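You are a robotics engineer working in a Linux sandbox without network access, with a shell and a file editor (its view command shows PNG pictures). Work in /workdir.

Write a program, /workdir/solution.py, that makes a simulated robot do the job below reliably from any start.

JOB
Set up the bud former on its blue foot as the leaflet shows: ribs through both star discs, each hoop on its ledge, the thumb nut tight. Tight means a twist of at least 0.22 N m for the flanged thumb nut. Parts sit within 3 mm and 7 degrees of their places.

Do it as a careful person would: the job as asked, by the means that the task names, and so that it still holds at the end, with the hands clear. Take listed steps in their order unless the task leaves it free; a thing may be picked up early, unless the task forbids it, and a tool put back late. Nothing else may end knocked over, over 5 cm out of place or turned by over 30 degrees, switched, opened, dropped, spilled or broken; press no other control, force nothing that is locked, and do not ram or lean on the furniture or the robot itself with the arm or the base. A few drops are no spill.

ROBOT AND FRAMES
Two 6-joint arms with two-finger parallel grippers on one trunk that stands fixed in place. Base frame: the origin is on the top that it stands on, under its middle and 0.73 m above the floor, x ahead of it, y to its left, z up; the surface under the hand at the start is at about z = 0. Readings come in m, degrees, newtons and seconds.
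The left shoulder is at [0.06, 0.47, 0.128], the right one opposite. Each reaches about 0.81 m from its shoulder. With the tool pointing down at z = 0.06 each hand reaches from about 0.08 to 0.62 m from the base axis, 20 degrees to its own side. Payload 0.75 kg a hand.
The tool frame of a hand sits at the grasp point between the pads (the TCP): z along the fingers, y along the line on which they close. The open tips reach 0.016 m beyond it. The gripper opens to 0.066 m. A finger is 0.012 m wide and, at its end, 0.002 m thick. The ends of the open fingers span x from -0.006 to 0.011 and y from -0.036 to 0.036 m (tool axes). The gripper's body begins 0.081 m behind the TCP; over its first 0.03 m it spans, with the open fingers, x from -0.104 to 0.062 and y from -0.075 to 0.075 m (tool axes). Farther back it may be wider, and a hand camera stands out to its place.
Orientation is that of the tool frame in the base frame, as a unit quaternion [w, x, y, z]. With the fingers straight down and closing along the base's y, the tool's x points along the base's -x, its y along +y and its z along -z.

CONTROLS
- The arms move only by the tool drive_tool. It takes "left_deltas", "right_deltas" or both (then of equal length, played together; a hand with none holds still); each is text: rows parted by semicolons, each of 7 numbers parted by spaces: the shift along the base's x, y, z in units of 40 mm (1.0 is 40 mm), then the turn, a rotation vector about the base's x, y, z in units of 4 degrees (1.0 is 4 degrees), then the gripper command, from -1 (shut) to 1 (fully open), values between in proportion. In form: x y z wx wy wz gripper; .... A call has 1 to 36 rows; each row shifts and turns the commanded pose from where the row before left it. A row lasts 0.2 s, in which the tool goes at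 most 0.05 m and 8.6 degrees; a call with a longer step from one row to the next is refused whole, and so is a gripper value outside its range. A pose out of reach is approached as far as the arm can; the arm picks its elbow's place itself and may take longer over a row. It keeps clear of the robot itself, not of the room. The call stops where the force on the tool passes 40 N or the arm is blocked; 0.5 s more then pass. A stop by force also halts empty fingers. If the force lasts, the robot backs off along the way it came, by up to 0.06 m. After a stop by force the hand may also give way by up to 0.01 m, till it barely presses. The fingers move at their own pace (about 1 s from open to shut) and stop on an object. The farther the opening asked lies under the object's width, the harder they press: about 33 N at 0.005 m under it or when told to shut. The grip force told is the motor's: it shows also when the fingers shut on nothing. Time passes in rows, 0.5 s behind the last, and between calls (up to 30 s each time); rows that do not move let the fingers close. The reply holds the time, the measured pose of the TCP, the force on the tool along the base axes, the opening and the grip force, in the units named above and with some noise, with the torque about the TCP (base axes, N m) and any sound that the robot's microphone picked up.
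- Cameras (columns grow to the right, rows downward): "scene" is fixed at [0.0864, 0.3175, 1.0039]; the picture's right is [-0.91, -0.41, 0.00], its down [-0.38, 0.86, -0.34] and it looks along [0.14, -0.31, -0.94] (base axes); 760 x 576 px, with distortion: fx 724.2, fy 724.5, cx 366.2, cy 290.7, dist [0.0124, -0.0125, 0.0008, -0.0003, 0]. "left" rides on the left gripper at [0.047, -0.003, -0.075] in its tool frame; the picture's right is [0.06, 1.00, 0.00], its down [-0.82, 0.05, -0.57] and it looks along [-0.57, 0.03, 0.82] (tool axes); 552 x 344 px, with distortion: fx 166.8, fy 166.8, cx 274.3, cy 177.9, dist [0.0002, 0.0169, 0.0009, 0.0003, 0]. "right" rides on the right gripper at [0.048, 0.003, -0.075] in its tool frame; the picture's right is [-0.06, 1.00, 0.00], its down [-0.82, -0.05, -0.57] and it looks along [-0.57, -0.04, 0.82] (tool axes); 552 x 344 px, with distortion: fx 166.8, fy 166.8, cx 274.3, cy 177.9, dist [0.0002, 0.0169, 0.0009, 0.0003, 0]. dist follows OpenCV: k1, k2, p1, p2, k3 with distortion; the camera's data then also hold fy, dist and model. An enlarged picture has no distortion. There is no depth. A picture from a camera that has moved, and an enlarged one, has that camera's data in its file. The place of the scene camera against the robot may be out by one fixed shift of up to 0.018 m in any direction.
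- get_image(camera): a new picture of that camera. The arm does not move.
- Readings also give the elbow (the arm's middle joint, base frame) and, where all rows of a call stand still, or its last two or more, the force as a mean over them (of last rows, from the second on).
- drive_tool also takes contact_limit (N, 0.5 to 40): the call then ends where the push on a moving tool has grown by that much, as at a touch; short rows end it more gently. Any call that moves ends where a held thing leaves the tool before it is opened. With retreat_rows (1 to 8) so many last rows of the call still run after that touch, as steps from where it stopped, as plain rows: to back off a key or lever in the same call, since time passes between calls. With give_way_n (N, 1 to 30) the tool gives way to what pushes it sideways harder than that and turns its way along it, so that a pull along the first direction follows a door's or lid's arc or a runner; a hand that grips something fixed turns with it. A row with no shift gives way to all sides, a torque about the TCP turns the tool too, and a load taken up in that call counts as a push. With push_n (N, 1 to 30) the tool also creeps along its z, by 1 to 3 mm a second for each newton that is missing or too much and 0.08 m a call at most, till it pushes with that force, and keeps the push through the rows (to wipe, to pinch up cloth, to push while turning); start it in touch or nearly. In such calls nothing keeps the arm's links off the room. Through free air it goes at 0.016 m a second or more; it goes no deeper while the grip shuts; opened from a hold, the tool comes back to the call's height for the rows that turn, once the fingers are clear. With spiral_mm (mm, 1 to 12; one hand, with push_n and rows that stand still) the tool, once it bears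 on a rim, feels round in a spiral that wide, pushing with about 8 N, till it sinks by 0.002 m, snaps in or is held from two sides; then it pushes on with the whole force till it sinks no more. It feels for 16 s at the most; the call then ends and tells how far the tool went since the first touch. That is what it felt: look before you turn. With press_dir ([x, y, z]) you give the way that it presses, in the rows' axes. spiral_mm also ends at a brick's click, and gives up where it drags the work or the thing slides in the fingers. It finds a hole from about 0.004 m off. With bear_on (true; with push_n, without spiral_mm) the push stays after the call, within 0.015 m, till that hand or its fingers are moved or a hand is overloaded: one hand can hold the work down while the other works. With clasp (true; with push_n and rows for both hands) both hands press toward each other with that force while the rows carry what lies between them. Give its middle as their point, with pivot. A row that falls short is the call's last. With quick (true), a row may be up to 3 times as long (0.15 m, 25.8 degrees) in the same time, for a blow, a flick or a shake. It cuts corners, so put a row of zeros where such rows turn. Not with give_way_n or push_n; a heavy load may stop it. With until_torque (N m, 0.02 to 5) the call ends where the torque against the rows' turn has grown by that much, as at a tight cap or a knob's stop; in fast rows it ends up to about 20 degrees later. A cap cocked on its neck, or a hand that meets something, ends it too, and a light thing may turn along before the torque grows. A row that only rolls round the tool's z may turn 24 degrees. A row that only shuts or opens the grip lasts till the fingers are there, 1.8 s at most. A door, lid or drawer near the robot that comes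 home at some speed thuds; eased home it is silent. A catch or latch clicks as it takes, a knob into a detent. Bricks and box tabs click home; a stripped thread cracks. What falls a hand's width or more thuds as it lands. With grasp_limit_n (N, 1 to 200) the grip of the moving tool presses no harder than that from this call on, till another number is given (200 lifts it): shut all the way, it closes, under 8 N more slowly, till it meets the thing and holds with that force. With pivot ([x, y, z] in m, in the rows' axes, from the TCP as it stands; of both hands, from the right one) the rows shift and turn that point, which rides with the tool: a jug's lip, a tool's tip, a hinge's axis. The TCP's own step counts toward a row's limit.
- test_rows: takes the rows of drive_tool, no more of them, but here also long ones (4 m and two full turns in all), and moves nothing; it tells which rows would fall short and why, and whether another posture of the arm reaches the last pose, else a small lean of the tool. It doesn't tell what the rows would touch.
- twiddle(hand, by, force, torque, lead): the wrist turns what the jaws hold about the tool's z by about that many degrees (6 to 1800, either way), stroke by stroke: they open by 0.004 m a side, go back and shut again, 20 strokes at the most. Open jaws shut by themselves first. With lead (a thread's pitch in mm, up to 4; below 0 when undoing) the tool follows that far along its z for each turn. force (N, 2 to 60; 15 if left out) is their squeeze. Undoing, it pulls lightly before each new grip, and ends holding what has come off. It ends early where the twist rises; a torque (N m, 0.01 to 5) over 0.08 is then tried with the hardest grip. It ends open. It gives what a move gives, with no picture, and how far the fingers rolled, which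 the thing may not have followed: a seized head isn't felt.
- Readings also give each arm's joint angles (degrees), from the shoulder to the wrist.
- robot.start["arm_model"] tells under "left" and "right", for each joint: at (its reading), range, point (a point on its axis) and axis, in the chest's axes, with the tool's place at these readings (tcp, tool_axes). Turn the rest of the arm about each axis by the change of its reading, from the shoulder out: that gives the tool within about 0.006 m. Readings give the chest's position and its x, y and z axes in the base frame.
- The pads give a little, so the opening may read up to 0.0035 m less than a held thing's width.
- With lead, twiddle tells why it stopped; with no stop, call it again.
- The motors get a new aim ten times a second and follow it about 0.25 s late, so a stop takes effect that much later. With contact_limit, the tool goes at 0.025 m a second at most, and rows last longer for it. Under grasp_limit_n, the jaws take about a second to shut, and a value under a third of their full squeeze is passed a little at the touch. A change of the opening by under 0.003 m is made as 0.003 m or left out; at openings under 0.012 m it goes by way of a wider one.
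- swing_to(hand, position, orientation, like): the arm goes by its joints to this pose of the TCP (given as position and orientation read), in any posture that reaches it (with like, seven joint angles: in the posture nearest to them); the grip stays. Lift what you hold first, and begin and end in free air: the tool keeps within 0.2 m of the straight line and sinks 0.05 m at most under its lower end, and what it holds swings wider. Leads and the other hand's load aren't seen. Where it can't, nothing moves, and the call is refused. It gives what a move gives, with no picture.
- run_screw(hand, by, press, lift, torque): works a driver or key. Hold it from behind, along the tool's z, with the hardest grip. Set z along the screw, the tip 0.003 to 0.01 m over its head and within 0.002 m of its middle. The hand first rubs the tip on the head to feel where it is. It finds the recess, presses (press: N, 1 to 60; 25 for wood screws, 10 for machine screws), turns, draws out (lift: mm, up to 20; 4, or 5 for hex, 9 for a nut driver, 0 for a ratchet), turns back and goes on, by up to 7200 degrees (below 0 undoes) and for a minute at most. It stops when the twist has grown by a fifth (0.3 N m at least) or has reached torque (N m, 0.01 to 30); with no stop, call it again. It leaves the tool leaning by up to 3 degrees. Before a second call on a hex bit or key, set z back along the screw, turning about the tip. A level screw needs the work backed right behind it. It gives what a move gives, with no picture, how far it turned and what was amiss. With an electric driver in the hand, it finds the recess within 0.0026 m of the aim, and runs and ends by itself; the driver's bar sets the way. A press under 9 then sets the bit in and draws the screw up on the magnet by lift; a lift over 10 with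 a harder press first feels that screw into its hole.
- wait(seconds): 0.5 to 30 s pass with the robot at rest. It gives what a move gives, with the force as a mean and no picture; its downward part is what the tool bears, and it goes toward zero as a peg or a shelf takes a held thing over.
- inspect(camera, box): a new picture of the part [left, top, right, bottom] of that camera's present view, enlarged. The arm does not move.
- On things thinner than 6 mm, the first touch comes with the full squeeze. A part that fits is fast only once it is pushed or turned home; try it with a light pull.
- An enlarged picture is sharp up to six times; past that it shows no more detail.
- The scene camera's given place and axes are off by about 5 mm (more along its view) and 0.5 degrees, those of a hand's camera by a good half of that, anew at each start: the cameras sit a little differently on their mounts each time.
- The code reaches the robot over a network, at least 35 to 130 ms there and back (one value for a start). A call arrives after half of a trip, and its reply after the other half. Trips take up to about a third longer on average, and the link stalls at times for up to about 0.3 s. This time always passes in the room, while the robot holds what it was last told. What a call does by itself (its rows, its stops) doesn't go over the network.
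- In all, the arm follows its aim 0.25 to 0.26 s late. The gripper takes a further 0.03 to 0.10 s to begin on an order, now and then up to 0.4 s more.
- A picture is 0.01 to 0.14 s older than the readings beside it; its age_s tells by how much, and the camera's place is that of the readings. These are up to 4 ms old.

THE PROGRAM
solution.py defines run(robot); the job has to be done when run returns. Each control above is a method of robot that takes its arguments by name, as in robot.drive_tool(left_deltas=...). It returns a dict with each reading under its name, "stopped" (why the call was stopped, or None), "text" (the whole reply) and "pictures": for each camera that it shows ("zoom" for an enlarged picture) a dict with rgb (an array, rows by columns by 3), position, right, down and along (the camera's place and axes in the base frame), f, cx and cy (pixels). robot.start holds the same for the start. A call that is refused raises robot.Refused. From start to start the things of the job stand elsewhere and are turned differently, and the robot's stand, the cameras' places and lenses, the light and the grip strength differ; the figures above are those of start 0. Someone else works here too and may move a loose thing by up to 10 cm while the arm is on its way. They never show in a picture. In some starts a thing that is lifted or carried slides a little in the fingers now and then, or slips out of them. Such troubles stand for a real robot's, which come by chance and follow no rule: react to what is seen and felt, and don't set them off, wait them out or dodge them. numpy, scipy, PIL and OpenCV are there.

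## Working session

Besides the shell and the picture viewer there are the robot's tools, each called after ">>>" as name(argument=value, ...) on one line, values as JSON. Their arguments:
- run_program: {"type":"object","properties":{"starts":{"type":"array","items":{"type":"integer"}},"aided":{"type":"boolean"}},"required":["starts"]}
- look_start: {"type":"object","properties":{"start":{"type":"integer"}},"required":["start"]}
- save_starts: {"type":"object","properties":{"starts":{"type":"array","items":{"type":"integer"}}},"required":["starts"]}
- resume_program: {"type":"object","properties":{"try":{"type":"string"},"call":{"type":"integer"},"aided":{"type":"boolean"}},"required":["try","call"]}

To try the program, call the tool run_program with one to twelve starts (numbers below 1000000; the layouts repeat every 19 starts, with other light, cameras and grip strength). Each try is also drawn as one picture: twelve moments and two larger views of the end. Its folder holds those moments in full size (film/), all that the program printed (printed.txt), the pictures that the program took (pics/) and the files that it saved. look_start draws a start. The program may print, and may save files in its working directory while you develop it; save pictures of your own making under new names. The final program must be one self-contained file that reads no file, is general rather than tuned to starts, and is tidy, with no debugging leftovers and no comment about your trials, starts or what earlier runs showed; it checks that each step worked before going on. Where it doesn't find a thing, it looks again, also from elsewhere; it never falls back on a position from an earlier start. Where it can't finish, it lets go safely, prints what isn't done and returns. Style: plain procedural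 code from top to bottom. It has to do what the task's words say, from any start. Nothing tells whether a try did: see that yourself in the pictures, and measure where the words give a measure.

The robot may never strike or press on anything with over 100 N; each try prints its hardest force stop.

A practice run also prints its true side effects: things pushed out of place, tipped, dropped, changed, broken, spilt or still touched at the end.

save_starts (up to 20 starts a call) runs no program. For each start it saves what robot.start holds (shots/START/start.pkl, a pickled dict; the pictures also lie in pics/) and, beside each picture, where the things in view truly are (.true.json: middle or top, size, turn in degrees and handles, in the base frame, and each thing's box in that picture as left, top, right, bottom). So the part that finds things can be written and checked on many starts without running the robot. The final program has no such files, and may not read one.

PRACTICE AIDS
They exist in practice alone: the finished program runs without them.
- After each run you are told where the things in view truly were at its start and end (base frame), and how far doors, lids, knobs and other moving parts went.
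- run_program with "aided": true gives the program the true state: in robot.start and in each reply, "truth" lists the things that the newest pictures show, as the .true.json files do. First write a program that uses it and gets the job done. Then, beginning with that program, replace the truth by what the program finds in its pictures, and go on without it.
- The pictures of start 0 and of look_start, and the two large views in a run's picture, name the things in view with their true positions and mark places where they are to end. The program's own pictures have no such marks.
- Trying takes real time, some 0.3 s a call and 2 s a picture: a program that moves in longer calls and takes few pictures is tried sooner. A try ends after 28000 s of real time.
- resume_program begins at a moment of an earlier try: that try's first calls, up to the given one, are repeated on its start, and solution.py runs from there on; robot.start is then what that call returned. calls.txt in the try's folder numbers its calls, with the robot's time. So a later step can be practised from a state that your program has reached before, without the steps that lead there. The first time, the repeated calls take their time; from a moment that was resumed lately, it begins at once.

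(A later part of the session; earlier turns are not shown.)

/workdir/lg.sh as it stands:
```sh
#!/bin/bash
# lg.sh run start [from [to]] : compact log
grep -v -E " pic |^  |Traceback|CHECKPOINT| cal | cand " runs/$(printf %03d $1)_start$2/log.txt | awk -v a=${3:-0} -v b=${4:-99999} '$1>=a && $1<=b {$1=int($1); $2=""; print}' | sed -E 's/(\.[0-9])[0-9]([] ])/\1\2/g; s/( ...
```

```bash
cd /workdir; ./lg.sh 28 130 225 345; ./lg.sh 28 124 180 260 | head -30; grep -E "pic .*(foot|sight)" runs/028_start130/log.txt | awk '$1>260 && $1<345'
```

```text
225 hold 0 0.9 [-0.3 -0.4 -0.1 -0.4 -0.1 -0.1] 22.9
225 foot 0.7 [-3.3 0.2 0.8 -0.0 -0.1 0.1]
227 land [-0.6 -0.7 -0.5] [-0.2 -0.0 0.0]
227 feed 33.1 [0.2 0.6 -33.1 0.2 0.0 -0.0] [2.8 -11. 1.]
229 feed 25.3 [0.2 -0.9 -25.3 0.0 0.1 -0.1] [-2. 8.4 -3.3]
230 feed 18.4 [-0.2 -0.1 -18.4 0.0 0.1 0.2] [-1.3 1.3 -1.6]
232 feed 10.6 [0.0 -0. -10.6 0.1 0.0 0.3] [4.2 -11.4 1.]
234 feed 6.5 [-0.1 -1.4 -6.5 -0.0 0.1 -0.2] [-1.1 3.5 -0.7]
236 feed 3.6 [-1.1 -0.0 -3.6 0.4 0.6 0.0] [2.8 -5.2 1.7]
238 feed -0.3 [-1.0 -0.0 0.3 0.0 0.3 0.1] [2.4 1.8 -3.2]
240 down [-1.0 -0. -4.1 0.4 0.3 0.0]
243 down [-1.4 0.5 -3.7 0.2 0.4 0.3]
246 down [-1.3 0.2 -3.0 -0.0 0.4 0.3]
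249 down [-1.0 0.0 -4.0 0.0 0.3 0.6]
251 down [-1.0 0.4 -2.8 0.2 0.3 0.3]
254 down [-1.4 -0.2 -3.8 0.0 0.4 0.2]
254 hold 0 0.9 [0.5 -0.1 0.1 0.2 0.6 0.2] 22.9
260 foot 0.8 [2.0 0.0 -0.3 0.3 -0.0 0.0]
260 SET short sleeve 0.9 [-0.0 -0.7 -0.7 -0.0 0.2 0.3]
260 PLAN wide disc 2.2 ('left', np.float64(54.39370088025665), 30, array([-0. , -43.39, 13.1]))
272 see wide disc 0.9 [0.9 0.0 0.2 -0.2 0.1 -0.0]
276 land [-0.1 -0.3 -0.2] [-0.0 0.0 -0.2]
276 see wide disc 0.9 [-0.3 -0.1 0.0 -0.0 0. 0.0]
279 land [0.7 -0.7 -0.4] [-0.0 0. -0.0]
280 shut 52.5 32.5 [0.2 0.3 -0.8 -0.1 0.1 -0.0]
280 square wide disc [0.9 0.3]
283 hold 0 0.9 [0.3 0.0 0.2 -0.4 0.0 0.6] 52.5
283 PLACE wide disc left drop 0 -90.49
294 hold 0 0.9 [1.2 0.8 0.8 0.1 -0.1 0.0] 52.5
294 foot 0.8 [0.6 -0.0 0.4 0.2 0.2 0.0]
297 land [0.8 -1.1 -2.0] [-0.1 -0.1 -0.1]
301 land [-0.2 0.2 0.9] [0.1 -0.1 -0.0]
301 feed 31.3 [-0.3 0.5 -31.3 -0.1 0.1 0.0] [-1.4 1.8 -3.]
302 feed 21.5 [0.1 0.8 -21.5 -0.2 -0.0 0.0] [0.3 0.3 -2.9]
304 feed 14.1 [-1.2 -0.5 -14.1 -0.0 0.0 -0.3] [4.8 -12.8 3.3]
306 feed 8.3 [1.3 0.6 -8.3 0.3 0.1 0.0] [-2.1 4.3 -2.9]
308 feed -0.0 [-0.1 -0.3 0.0 0.0 0.1 -0.2] [4.8 -13.2 2.9]
310 down [-0.7 -0.2 -9.7 0.7 0.9 -0.4]
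314 down [-2.2 0.6 -26.5 1.8 1.5 0.0]
314 hold 0 0.3 [0.4 0.1 -0.2 -0.6 2.0 0.7] 52.8
314 hold 6 0.4 [-0.2 0.0 -2.3 -0.4 8.3 -0.5] 52.8
314 hold 39 0.9 [-0.4 -0.1 -1.8 -0.0 13.9 0.0] 52.8
320 foot 0.3 [0.3 -0.5 -1.3 -0.4 -0.0 0.3]
320 PRINT Mishap: the foot is not where it was
326 refoot 0.6 [0.8 0.2 -0.2 0.0 0.0 -0.1]
326 PLAN wide disc 1.3 ('right', np.float64(54.39370088025665), 30, array([-0. , -43.39, 13.1]))
185 see short sleeve 0.3 [9.4 -0.5 -1.6 0.1 0.1 0.0]
191 PRINT Mishap: the short sleeve is not where it was
198 refoot 0.8 [0.1 0.0 -0.7 0.0 0.0 -0.]
212 PLAN short sleeve 2.2 ('left', 24, 60, array([-5.68, 0. , 31.1]))
224 see short sleeve 0.9 [-0.3 1.7 0.2 0.1 0.3 0.7]
228 land [0.7 -0.4 0.4] [0.0 0.0 -0.1]
228 see short sleeve 0.8 [-0.3 0.0 -0.0 0.2 0.1 1.0]
230 land [0.9 -0.6 0.8] [0.0 0.2 -0.0]
231 shut 22.7 32.9 [0.3 0.5 1.0 -0.0 -0.1 0.1]
234 hold 0 0.9 [-0.1 -0.5 0.0 0.0 -0.6 -0.3] 22.7
234 PLACE short sleeve left drop 8 0.32
246 hold 0 0.8 [0.0 0.8 -0.0 -0.0 0.1 -0.0] 22.7
246 foot 0.7 [-0.2 0.9 0.8 0.1 -0.0 -0.1]
248 land [-0.1 -1.1 0.3] [0.1 0.0 0.1]
248 feed 32.2 [-0.3 1.2 -32.2 -0.1 -0.0 -0.1] [-0.6 1.3 -2.6]
250 feed 25.1 [-0.0 0.7 -25.1 0.1 0.0 0.1] [1.1 -3. -1.]
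252 feed 16.5 [0.0 1.9 -16.5 0.2 -0.1 -0.] [1.6 -3.5 -0.8]
254 feed 9.3 [-0.0 0.5 -9.3 0.0 0.1 -0.0] [-0.6 1.6 -1.8]
256 feed 5.3 [-0.8 0.4 -5.3 -0.0 0.1 0.0] [0.5 -0.4 0.7]
257 feed -0.3 [0.2 0.5 0.3 -0.0 0.1 -0.0] [0.3 -1.9 -2.]
 260.6  382 pic 33 foot 0.86 foot
 260.6  382 pic 34 sight 0.93 short sleeve
 272.7  393 pic 35 sight 0.95 wide disc
 276.4  397 pic 36 sight 0.94 wide disc
 283.8  406 pic 37 sight 0.97 wide disc
 294.6  422 pic 38 sight 0.98 wide disc
 294.6  423 pic 39 foot 0.84 foot
 314.0  450 pic 40 sight 0.3 wide disc
 314.0  450 pic 41 sight 0.44 wide disc
 314.0  452 pic 42 sight 0.96 wide disc
 320.3  459 pic 43 foot 0.33 foot
```

```bash
cd /workdir && wc -l src/*.py && cat src/a_geo.py src/b_fit.py src/c_parts.py
```

```text
  164 src/a_geo.py
  177 src/b_fit.py
  131 src/c_parts.py
  109 src/d_arm.py
  223 src/e_move.py
  121 src/f_look.py
  238 src/g_find.py
  168 src/h_plan.py
  197 src/i_act.py
  264 src/j_set.py
   82 src/k_run.py
  119 src/z_debug.py
 1993 total
from itertools import product

import cv2
import numpy as np
from scipy.optimize import least_squares
from scipy.spatial import ConvexHull
from scipy.spatial.transform import Rotation

# Lengths are in millimetres and angles in degrees. A pose is a 4 x 4 matrix.

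X, Y, Z = np.eye(3)
SAME = np.eye(4)


# ---------------------------------------------------------------- poses

def pose(shift=(0, 0, 0), turn=(0, 0, 0)):
    T = np.eye(4)
    T[:3, :3] = cv2.Rodrigues(np.radians(np.array(turn, float)))[0]
    T[:3, 3] = shift
    return T


def spin(angle):
    return pose(turn=(0, 0, angle))


def inv(T):
    return np.linalg.inv(T)


def apply(T, points):
    return np.asarray(points, float) @ T[:3, :3].T + T[:3, 3]


def turn_of(T):
    axis = np.array([T[2, 1] - T[1, 2], T[0, 2] - T[2, 0], T[1, 0] - T[0, 1]]) / 2
    return np.degrees(axis if norm(axis) < 1e-3 and np.trace(T) > 3 else cv2.Rodrigues(T[:3, :3].copy())[0][:, 0])


def dot(a, b):
    return np.einsum("...i,...i->...", a, b)


def norm(v):
    return np.sqrt(dot(v, v))


def unit(v):
    return v / np.maximum(norm(v), 1e-9)[..., None]


def azimuth(v):
    return np.degrees(np.arctan2(v[1], v[0]))


def heading(angle):
    return np.array([np.cos(np.radians(angle)), np.sin(np.radians(angle)), 0.0])


def wrap(angle, period=360):
    return (angle + period / 2) % period - period / 2


def cheapness(option):
    return option[0]


def tilt_of(T):
    return np.degrees(np.arccos(np.clip(T[2, 2], -1, 1)))


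def levelled(T):
    return pose((T[0, 3], T[1, 3], 0), (0, 0, azimuth(T[:3, 0])))


def nudged(T, step):
    """T shifted by step[:3] and turned about its own origin by step[3:], in the outer frame's axes."""
    N = pose(turn=step[3:]) @ T
    N[:3, 3] = T[:3, 3] + step[:3]
    return N


def gap(A, B):
    """The step that nudges pose A onto pose B."""
    return np.r_[B[:3, 3] - A[:3, 3], turn_of(B @ inv(A))]


# ---------------------------------------------------------------- shapes

def prism(outline, z0, z1):
    return np.array([[x, y, z] for z in (z0, z1) for x, y in outline], float)


def block(x0, x1, y0, y1, z0, z1):
    return prism([(x0, y0), (x1, y0), (x1, y1), (x0, y1)], z0, z1)


def circle(radius, sides=48, start=0):
    return [radius * heading(start + 360 * k / sides)[:2] for k in range(sides)]


def rod(radius, z0, z1, sides=32):
    return prism(circle(radius, sides), z0, z1)


def around(pieces, count):
    return [apply(spin(360 * k / count), p) for k in range(count) for p in pieces]


def shape(pieces, spacing=1.5):
    """A rigid body made of convex pieces: their bounding planes, and points on its edges and on its skin."""
    planes, rows, skin = [], [], []
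    for index, corners in enumerate(pieces):
        hull = ConvexHull(corners)
        planes.append(hull.equations[np.unique(hull.equations.round(4) + 0.0, axis=0, return_index=True)[1]])
        for face, neighbours in enumerate(hull.neighbors):
            triangle = corners[hull.simplices[face]]
            count = int(norm(triangle - np.roll(triangle, 1, 0)).max() / (2.5 * spacing)) + 1
            i, j = np.triu_indices(count + 1)
            skin.append(np.stack([i, j - i, count - j], 1) @ triangle / count)
            for k, other in enumerate(neighbours):
                n1, n2 = hull.equations[face, :3], hull.equations[other, :3]
                if other > face and n1 @ n2 < 0.9995:
                    a, b = np.delete(triangle, k, 0)
                    count = max(1, round(norm(b - a) / spacing))
                    rows += [[index, *a + (b - a) * (m + 0.5) / count, *unit(b - a), *n1, *n2] for m in range(count)]
    rows, corners = np.array(rows), np.vstack(pieces)
    for index, p in enumerate(planes):
        rows = rows[((rows[:, 1:4] @ p[:, :3].T + p[:, 3]).max(1) > 0.02) | (rows[:, 0] == index)]
    skin = np.vstack([corners, *skin])
    skin = skin[np.unique((skin // (2.5 * spacing)).astype(int), axis=0, return_index=True)[1]]
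    middle = (corners.min(0) + corners.max(0)) / 2
    return dict(planes=planes, points=rows[:, 1:4], along=rows[:, 4:7], n1=rows[:, 7:10], n2=rows[:, 10:],
                corners=corners, skin=skin, middle=middle, radius=norm(corners - middle).max())


def hidden(points, eye, bodies):
    """Which points one of the (shape, pose) bodies hides from the eye."""
    out, rays, far = np.zeros(len(points), bool), unit(points - eye), norm(points - eye)
    for body, T in bodies:
        middle = apply(T, body["middle"]) - eye
        near = np.flatnonzero(~out & (norm(rays * np.clip(rays @ middle, 0, far)[:, None] - middle) < body["radius"]))
        ends = apply(inv(T), np.vstack([eye, points[near]])).T if len(near) else None
        for planes in body["planes"] if len(near) else ():
            heights = planes[:, :3] @ ends + planes[:, 3:] + 0.1
            start, facing = np.abs(heights[:, :1]), heights[:, 0] > 0
            cross = start / (start + np.maximum(np.sign(heights[:, :1]) * -heights[:, 1:], 1e-9))
            out[near] |= cross[facing].max(0, initial=0) + 1e-6 < cross[~facing].min(0, initial=1)
    return out


def clearance(bodies, cloud):
    """How near the (shape, pose) bodies come to the table or to a point of the cloud, 40 at the most."""
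    least = 40
    for body, T in bodies:
        offset = cloud - apply(T, body["middle"])
        near = apply(inv(T), cloud[dot(offset, offset) < (body["radius"] + least) ** 2])
        least = min(least, apply(T, body["corners"])[:, 2].min())
        for planes in body["planes"] if len(near) else ():
            least = min(least, (planes[:, :3] @ near.T + planes[:, 3:]).max(0).min())
        if least < 0:
            break
    return least


# ---------------------------------------------------------------- fitting shapes to pictures

def slopes_of(image):
    soft = cv2.GaussianBlur(np.sqrt(image.astype(np.float32) + 8) * 16, (0, 0), 0.9)
    return [np.atleast_3d(cv2.Sobel(soft, -1, *order, scale=0.125)) for order in ((1, 0), (0, 1))]


def make_view(picture):
    """A picture with its camera's pose and its colour gradients."""
    T = np.eye(4)
    axes = np.stack([picture["right"], picture["down"], picture["along"]], 1)
    T[:3, :3] = Rotation.from_matrix(axes).as_matrix()
    T[:3, 3] = np.array(picture["position"]) * 1000
    rgb = np.ascontiguousarray(picture["rgb"])
    return dict(T=T, rgb=rgb, slopes=slopes_of(rgb), f=np.array([picture["f"], picture.get("fy", picture["f"])]),
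                centre=np.array([picture["cx"], picture["cy"]]), dist=picture.get("dist"))


def project(view, points):
    p = apply(inv(view["T"]), points)
    xy = p[..., :2] / np.maximum(p[..., 2:], 1e-3)
    if view["dist"] is not None:
        k1, k2, p1, p2, _ = view["dist"]
        xy = np.clip(xy, -3, 3)
        x, y, r2 = xy[..., 0], xy[..., 1], (xy ** 2).sum(-1)
        s = 1 + k1 * r2 + k2 * r2 ** 2
        xy = np.stack([x * s + 2 * p1 * x * y + p2 * (r2 + 2 * x * x), y * s + p1 * (r2 + 2 * y * y) + 2 * p2 * x * y], -1)
    return xy * view["f"] + view["centre"]


def in_frame(view, uv, margin=3):
    size = np.array(view["rgb"].shape[1::-1])
    return ((uv >= margin) & (uv < size - margin)).all(-1)


def sample(image, uv):
    uv = uv.astype(np.float32)
    return cv2.remap(image, uv[..., 0], uv[..., 1], cv2.INTER_LINEAR, borderMode=cv2.BORDER_CONSTANT)


def moments(gx, gy):
    return dot(gx, gx), dot(gx, gy), dot(gy, gy)


def edge_strength(xx, xy, yy, nx, ny, share):
    """How sharply the colour changes along the normal, less a share of its change across it."""
    along = xx * (nx * nx) + xy * (2 * nx * ny) + yy * (ny * ny)
    return np.maximum(np.sqrt(np.abs(along)) - share * np.sqrt(np.abs(xx + yy - along)), 0)


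def seen_edges(view, bodies, others=(), most=900):
    """Points and directions along those edges of the (shape, pose) bodies that the view should show."""
    eye, points, along = view["T"][:3, 3], [], []
    for body, T in bodies:
        ray = unit(apply(inv(T), eye) - body["points"])
        f1, f2 = (ray * body["n1"]).sum(1) > 0, (ray * body["n2"]).sum(1) > 0
        sharp = (body["n1"] * body["n2"]).sum(1) < 0.7
        keep = ((f1 != f2) | (sharp & f1)) & (np.abs((ray * body["along"]).sum(1)) < 0.97)
        points.append(apply(T, body["points"][keep]))
        along.append(body["along"][keep] @ T[:3, :3].T)
    points, along = np.vstack(points), np.vstack(along)
    keep = np.flatnonzero(in_frame(view, project(view, points)))
    keep = np.random.default_rng(0).permutation(keep)[:2 * most]
    keep = keep[~hidden(points[keep], eye, [*bodies, *others])][:most]
    return points[keep], along[keep]


def edge_normals(view, points, along):
    uv = project(view, points)
    d = unit(project(view, points + 0.2 * along) - uv)
    return uv, np.stack([-d[..., 1], d[..., 0]], -1)


def edge_offsets(view, uv, normal, reach):
    """For each point, how many pixels along its normal the likeliest edge lies, and how plain it is."""
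    steps = np.arange(-np.ceil(reach) - 1, np.ceil(reach) + 1.1, 0.5)
    probes = uv[:, None] + normal[:, None] * steps[:, None]
    s = edge_strength(*moments(*[sample(g, probes) for g in view["slopes"]]), normal[:, :1], normal[:, 1:], 0.7)
    left, mid, right = s[:, :-2], s[:, 1:-1], s[:, 2:]
    plain = mid / (mid + 3.0) * ((mid >= left) & (mid > right) & (mid > 0.8))
    best = (plain * np.exp(-0.5 * (steps[1:-1] / (0.7 * reach)) ** 2)).argmax(1)
    k = np.arange(len(uv)), best
    fine = 0.25 * (right[k] - left[k]) / np.maximum(2 * mid[k] - left[k] - right[k], 1e-6)
    return steps[1:-1][best] + np.clip(fine, -0.25, 0.25), plain[k]


def fit(views, parts, T, spread, others=(), reaches=(8, 5, 3, 2), prior=None):
    """Refine the pose T of a group of (shape, pose within the group) parts on the edges in the views.

    spread is the doubt about the prior pose, as six numbers or as a covariance. Returns the pose, the share of
    the expected edges that the pictures bear out, and the covariance that is left.
    """
    prior = T if prior is None else prior
    spread = np.array(spread, float)
    trust = np.diag(spread ** -2.0) if spread.ndim == 1 else np.linalg.inv(spread)
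    info, share = trust, 0.0
    for stage, reach in enumerate(reaches):
        if stage in (0, 2):
            edges = [seen_edges(v, [(b, T @ P) for b, P in parts], [*others, *v.get("fingers", ())]) for v in views]
            edges = [(v, apply(inv(T), p), a @ T[:3, :3]) for v, (p, a) in zip(views, edges) if len(p) >= 8]
        if not edges:
            break
        for _ in range(3):
            rows, offsets, plains = [], [], []
            for view, local, along in edges:
                points = apply(T, local)
                uv, normal = edge_normals(view, points, along @ T[:3, :3].T)
                offset, plain = edge_offsets(view, uv, normal, reach)
                slope = np.stack([((project(view, points + 0.05 * e) - uv) * normal).sum(1) * 20 for e in (X, Y, Z)], 1)
                rows.append(np.hstack([slope, np.radians(np.cross(points - T[:3, 3], slope))]))
                offsets.append(offset)
                plains.append(plain)
            J, offset, plain = np.vstack(rows), np.concatenate(offsets), np.concatenate(plains)
            step = np.zeros(6)
            for _ in range(4):
                miss = offset - J @ step
                weight = plain / (1 + (miss / (0.35 * reach)) ** 2) ** 2 * min(1, 150 / len(plain))
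                info = trust + J.T @ (J * weight[:, None])
                step = np.linalg.solve(info, J.T @ (weight * offset) + trust @ gap(T, prior))
            T = nudged(T, step)
            share = np.mean((plain > 0.25) & (np.abs(miss) < 1.2))
    return T, share, np.linalg.inv(info)


def edge_maps(slopes, blur):
    """Edge strength for each of eight directions in turn, spread over a few pixels."""
    sums = moments(*slopes)
    for k in range(8):
        s = edge_strength(*sums, *heading(22.5 * k)[:2].astype(np.float32), 1.5)
        s = cv2.GaussianBlur(s / (s + 5), (0, 0), blur)
        yield s - cv2.GaussianBlur(s, (0, 0), 4 * blur)


def slide(view, parts, poses, reach, others=(), keep=3, most=300, weight=1):
    """Slide the parts' outline over the picture by up to reach pixels, for each pose; the best few results."""
    if "maps" not in view:
        view["maps"] = [np.int8(125 * m) for m in edge_maps(view["slopes"], 1.5)]
    reach, found = int(reach), []
    for T in poses:
        points, along = seen_edges(view, [(b, T @ P) for b, P in parts], [*others, *view.get("fingers", ())], most)
        if len(points) < 8:
            continue
        uv, normal = edge_normals(view, points, along)
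        kinds = np.round(np.degrees(np.arctan2(normal[:, 1], normal[:, 0])) / 22.5).astype(int) % 8
        score = np.zeros((2 * reach + 1, 2 * reach + 1), np.float32)
        for k, (u, v) in zip(kinds, uv.round().astype(int) - reach):
            patch = view["maps"][k][max(v, 0):v + 2 * reach + 1, max(u, 0):u + 2 * reach + 1]
            score[max(-v, 0):, max(-u, 0):][:len(patch), :patch.shape[1]] += patch
        score = score * np.float32(weight) / len(points)
        depth = np.median(apply(inv(view["T"]), points)[:, 2])
        peaks = np.argwhere((score > 0) & (score == cv2.dilate(score, np.ones((7, 7), np.uint8))))
        for v, u in peaks[np.argsort(-score[tuple(peaks.T)])[:keep]]:
            shift = view["T"][:3, :2] @ ((np.array([u, v]) - reach) / view["f"] * depth)
            found.append((score[v, u], pose(shift) @ T))
    return [T for _, T in sorted(found, key=lambda f: -f[0])[:keep]]


def match(view, parts, poses, reach, spread, others=(), keep=3):
    """Search round the poses and refine the best few; the one that the picture bears out best."""
    fits = [fit([view], parts, T, spread, others, (6, 4, 3, 2), min(poses, key=lambda P: norm(gap(P, T))))
            for T in slide(view, parts, poses, reach, others, keep=keep)]
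    return max(fits, key=lambda f: f[1], default=(poses[0], 0.0, np.diag(np.full(6, 1e4))))


def squared(views, kind, T):
    """A disc or the foot looks the same an eighth of a turn on, but for its square. The one of the two that shows."""
    if "square" not in KINDS[kind]:
        return T
    plain = np.zeros(2)
    for view, k in product(views, (0, 1)):
        points, along = seen_edges(view, [(KINDS[kind]["square"], T @ spin(45 * k))], view["fingers"])
        if len(points) >= 8:
            plain[k] += edge_offsets(view, *edge_normals(view, points, along), 1.5)[1].mean()
    log("square", kind, plain)
    return T @ spin(45 * plain.argmax())


# ---------------------------------------------------------------- the parts of the kit

PLATE_TOP, SOCKET_TOP, SQUARE_TOP, ROD_TOP, RIB_TOP = 16.0, 27.9, 153.7, 172.0, 156.0
RACK_TOP, RACK_PITCH = 12.0, 36.0
RACK_MIDDLE = pose((-33, -3.5 * RACK_PITCH, RACK_TOP))


def foot_pieces():
    walls = [block(16.8, 49.5, 3.43, 6.3, PLATE_TOP, SOCKET_TOP), block(16.8, 49.5, -6.3, -3.43, PLATE_TOP, SOCKET_TOP),
             block(16.8, 19.68, -3.43, 3.43, PLATE_TOP, SOCKET_TOP), block(46.65, 49.5, -3.43, 3.43, PLATE_TOP, SOCKET_TOP)]
    tip = np.vstack([rod(3.94, SQUARE_TOP, ROD_TOP - 0.9, 24), rod(3.04, SQUARE_TOP, ROD_TOP, 24)])
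    return [block(-4.82, 4.82, -4.82, 4.82, PLATE_TOP, SQUARE_TOP), tip, rod(75, 0, PLATE_TOP - 1.5, 72)] + around(walls, 8)


def disc_pieces(radius):
    """Eight teeth round a core with a square hole. The slots lie at whole multiples of 45 degrees."""
    mouth = np.degrees(np.arcsin(3.4 / radius))
    a, b = (19.3, 3.4), apply(spin(45), (19.3, -3.4, 0))[:2]
    tooth = prism([a, *[radius * heading(t)[:2] for t in np.linspace(mouth, 45 - mouth, 6)], b], 0, 8)
    half = np.array([(5.3, 5.3), a, b, 19.3 * heading(45)[:2]])
    return around([prism([*half, *half * (1, -1)], 0, 8)], 4) + around([tooth], 8)


def rib_pieces():
    """x runs outward from the former's axis and z upward from the end of the tab."""
    outlines = [[(46, 0), (46, 14.85)], [(46, 14.85), (62.2, 26.8), (70.85, 42.2), (72, 55.2)],
                [(66.1, 55.2), (66.1, 62.5), (63.55, 76.3), (59, 89.3)],
                [(53.1, 89.3), (53.1, 95.6), (49.1, 108.6), (43.1, 119.75)], [(37.1, 119.75), (37.1, 125.6), (27.9, 140)]]
    return [np.array([(r, y, z) for r, z in [(20, o[0][1]), *o, (20, o[-1][1])] for y in (-3, 3)], float) for o in outlines]


def rack_pieces():
    """The board and sockets that the ribs come in, with the first rib's frame at the origin."""
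    sockets = [block(16.5, 49.4, k * RACK_PITCH - 5.3, k * RACK_PITCH + 5.3, 0, 13.1) for k in range(8)]
    return [block(-2.8, 69, -20, 7 * RACK_PITCH + 20, -RACK_TOP, 0)] + sockets


def hoop_pieces(radius):
    wire = [(radius + r, 0, z) for r, z in circle(1.6, 8)]
    return around([np.vstack([wire, apply(spin(10), wire)])], 36)


def grasp(point, lean, depth, flip=0, side=0):
    """The tool's pose on a part: it closes along the part's y on the point, which lies depth beyond the TCP."""
    return pose(point, (side, 0, 0)) @ pose(turn=(0, 180 - lean, 0)) @ spin(flip) @ pose((-2.5, 0, -depth))


def rests(pieces, tip, angles):
    """Poses of a part that lies on the table, tipped over by a turn and with its middle above the origin."""
    corners = apply(pose(turn=tip), np.vstack(pieces))
    low, high = corners.min(0), corners.max(0)
    return [spin(a) @ pose(-np.r_[(low + high)[:2] / 2, low[2]], tip) for a in angles]


def sleeve_kind(height):
    ends = [SAME, pose((0, 0, height), (0, 180, 0))]
    pieces = [rod(12, 0, height), rod(7.45, -0.1, height + 0.1)]
    return dict(pieces=pieces, turns=[end @ spin(a) for end in ends for a in range(0, 360, 15)],
                rests={height: [SAME], 12: rests(pieces, (0, 90, 0), range(0, 180, 12))},
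                grasps=[(0.0, 24, grasp((0, 0, height - 11), lean, 8)) for lean in range(-100, 101, 10)])


def disc_kind(radius):
    """A disc is wider than the jaws, so they pinch two or three of its teeth by the outer corners."""
    grasps = []
    for teeth in (2, 3):
        x, y, _ = radius * heading(22.5 * teeth - np.degrees(np.arcsin(3.4 / radius)))
        for lean, flip, low, turn in product(range(-10, 51, 10), (0, 180), (-2, 1.5), (0, 45)) if y < 30 else ():
            G = grasp((0, 0, 0), lean, 16, flip)
            pad = apply(G, np.vstack([np.linspace((a, 0, 16), (b, 0, -29.4), 90) for a, b in ((-2.6, -19.5), (7.6, 16.4))]))
            lift = low - pad[:, 2].min()
            front = pad[np.abs(pad[:, 2] + lift - 4) < 4, 0].max()
            cost = abs(lean - 25) / 15 + (low > 0) + 1.5 * (teeth == 3)
            grasps.append((cost, 2 * y, spin(turn + 22.5 * teeth) @ pose((3.2 - x - front, 0, lift)) @ G))
    return dict(pieces=disc_pieces(radius), turns=[spin(a) for a in range(0, 360, 90)], grasps=grasps,
                square=shape([block(-5.3, 5.3, -5.3, 5.3, 7.8, 8)], 0.5),
                rests={z + 8: [pose((0, 0, z), (0, 0, a)) for a in range(0, 45, 5)] for z in (24, 0)})


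def rib_kind():
    """A rib is held by its faces, or by its edges where it lies flat."""
    grasps = [(abs(lean + 15) / 40 + (z - 70) / 80, 6, grasp((r, 0, z), lean, 8, flip))
              for (r, z), lean, flip in product(((28, 126), (33, 113), (41, 100), (49, 84), (55, 68)), range(-80, 41, 10), (0, 180))]
    grasps += [(2, 6, grasp((29, 0, z), lean, 8, flip)) for z, lean, flip in product((126, 105), (50, 65, 80, 95), (0, 180))]
    grasps += [(5 + abs(lean) / 20, 51.5, pose((45.75, 0, 49), (side, 0, 0)) @ spin(90) @ grasp((0, 0, 0), lean, 14.7, flip))
               for side, lean, flip in product((90, -90), (-15, 0, 15), (0, 180))]
    return dict(pieces=rib_pieces(), turns=[SAME], grasps=grasps,
                rests={6: [T for side in (90, -90) for T in rests(rib_pieces(), (side, 0, 0), range(0, 360, 5))]})


def hoop_kind(radius):
    """A hoop is held by its wire, about which its weight may turn it."""
    grasps = [(abs(lean) / 30 + abs(side) / 20 + (depth > 12) * 3, 4, grasp((0, radius, 0), lean, depth, flip, side))
              for lean, flip, side, depth in product(range(-30, 31, 15), (0, 180), (0, -15, -24, -33), (11.5, 15.5))]
    drooped = [apply(pose(radius * Y, a * X) @ pose(-radius * Y), rod(radius + 1.6, -1.6, 1.6)) for a in (0, 25, 50)]
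    return dict(pieces=hoop_pieces(radius), turns=[spin(a) for a in range(0, 360, 10)], radius=radius,
                grasps=grasps, rests={z: [pose((0, 0, z))] for z in (30, 2)}, carried=shape([np.vstack(drooped)], 10))


def nut_kind():
    """The nut is held by its knob, or by its flange where it has tipped over."""
    pieces = [rod(27, 0, 3.8), rod(15, 3.8, 20, 12), rod(4.5, -0.1, 20.1)]
    grasps = [(abs(lean) / 8, 29, spin(15) @ grasp((0, 0, 13), lean, 10)) for lean in range(-30, 31, 10)]
    grasps += [(5, 54, grasp((0, 0, 2), lean, 9)) for lean in range(105, 256, 15)]
    return dict(pieces=pieces, turns=[spin(a) for a in range(0, 360, 30)], grasps=grasps,
                rests={4: [spin(a) for a in (0, 10, 20)], 20: rests(pieces, (0, 180, 0), [0]),
                       22: rests(pieces, (0, 126.5, 0), range(0, 360, 15))})


def make_kinds():
    """For each kind of part: its shape, the turns that map it onto itself, its ways to rest and to be held."""
    kinds = {"short sleeve": sleeve_kind(36), "long sleeve": sleeve_kind(52),
             "wide disc": disc_kind(42), "narrow disc": disc_kind(33), "rib": rib_kind(),
             "large hoop": hoop_kind(69.5), "middle hoop": hoop_kind(56.5), "small hoop": hoop_kind(40.5),
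             "nut": nut_kind(), "foot": dict(pieces=foot_pieces(), square=shape(foot_pieces()[:1])),
             "rack": dict(pieces=rack_pieces(), rests={18: [spin(a) @ RACK_MIDDLE for a in range(0, 180, 2)]})}
    for kind in kinds.values():
        kind["body"] = shape(kind["pieces"])
        kind["hull"] = shape([np.vstack(kind["pieces"])], 10)
        kind.setdefault("carried", kind["hull"])
    return kinds


KINDS = make_kinds()
RIBS = [f"rib {k + 1}" for k in range(8)]
HOOPS = ["large hoop", "middle hoop", "small hoop"]
SEAT_HEIGHTS = {"short sleeve": PLATE_TOP, "wide disc": 52, "long sleeve": 60, "narrow disc": 112, "rib": PLATE_TOP,
                "large hoop": 73, "middle hoop": 107, "small hoop": 137.5, "nut": 163.5}
LEAFLET = shape([apply(pose(turn=(0, 30.5, 0)), block(0, 1, -212, 212, 0, 300))], 5)
```

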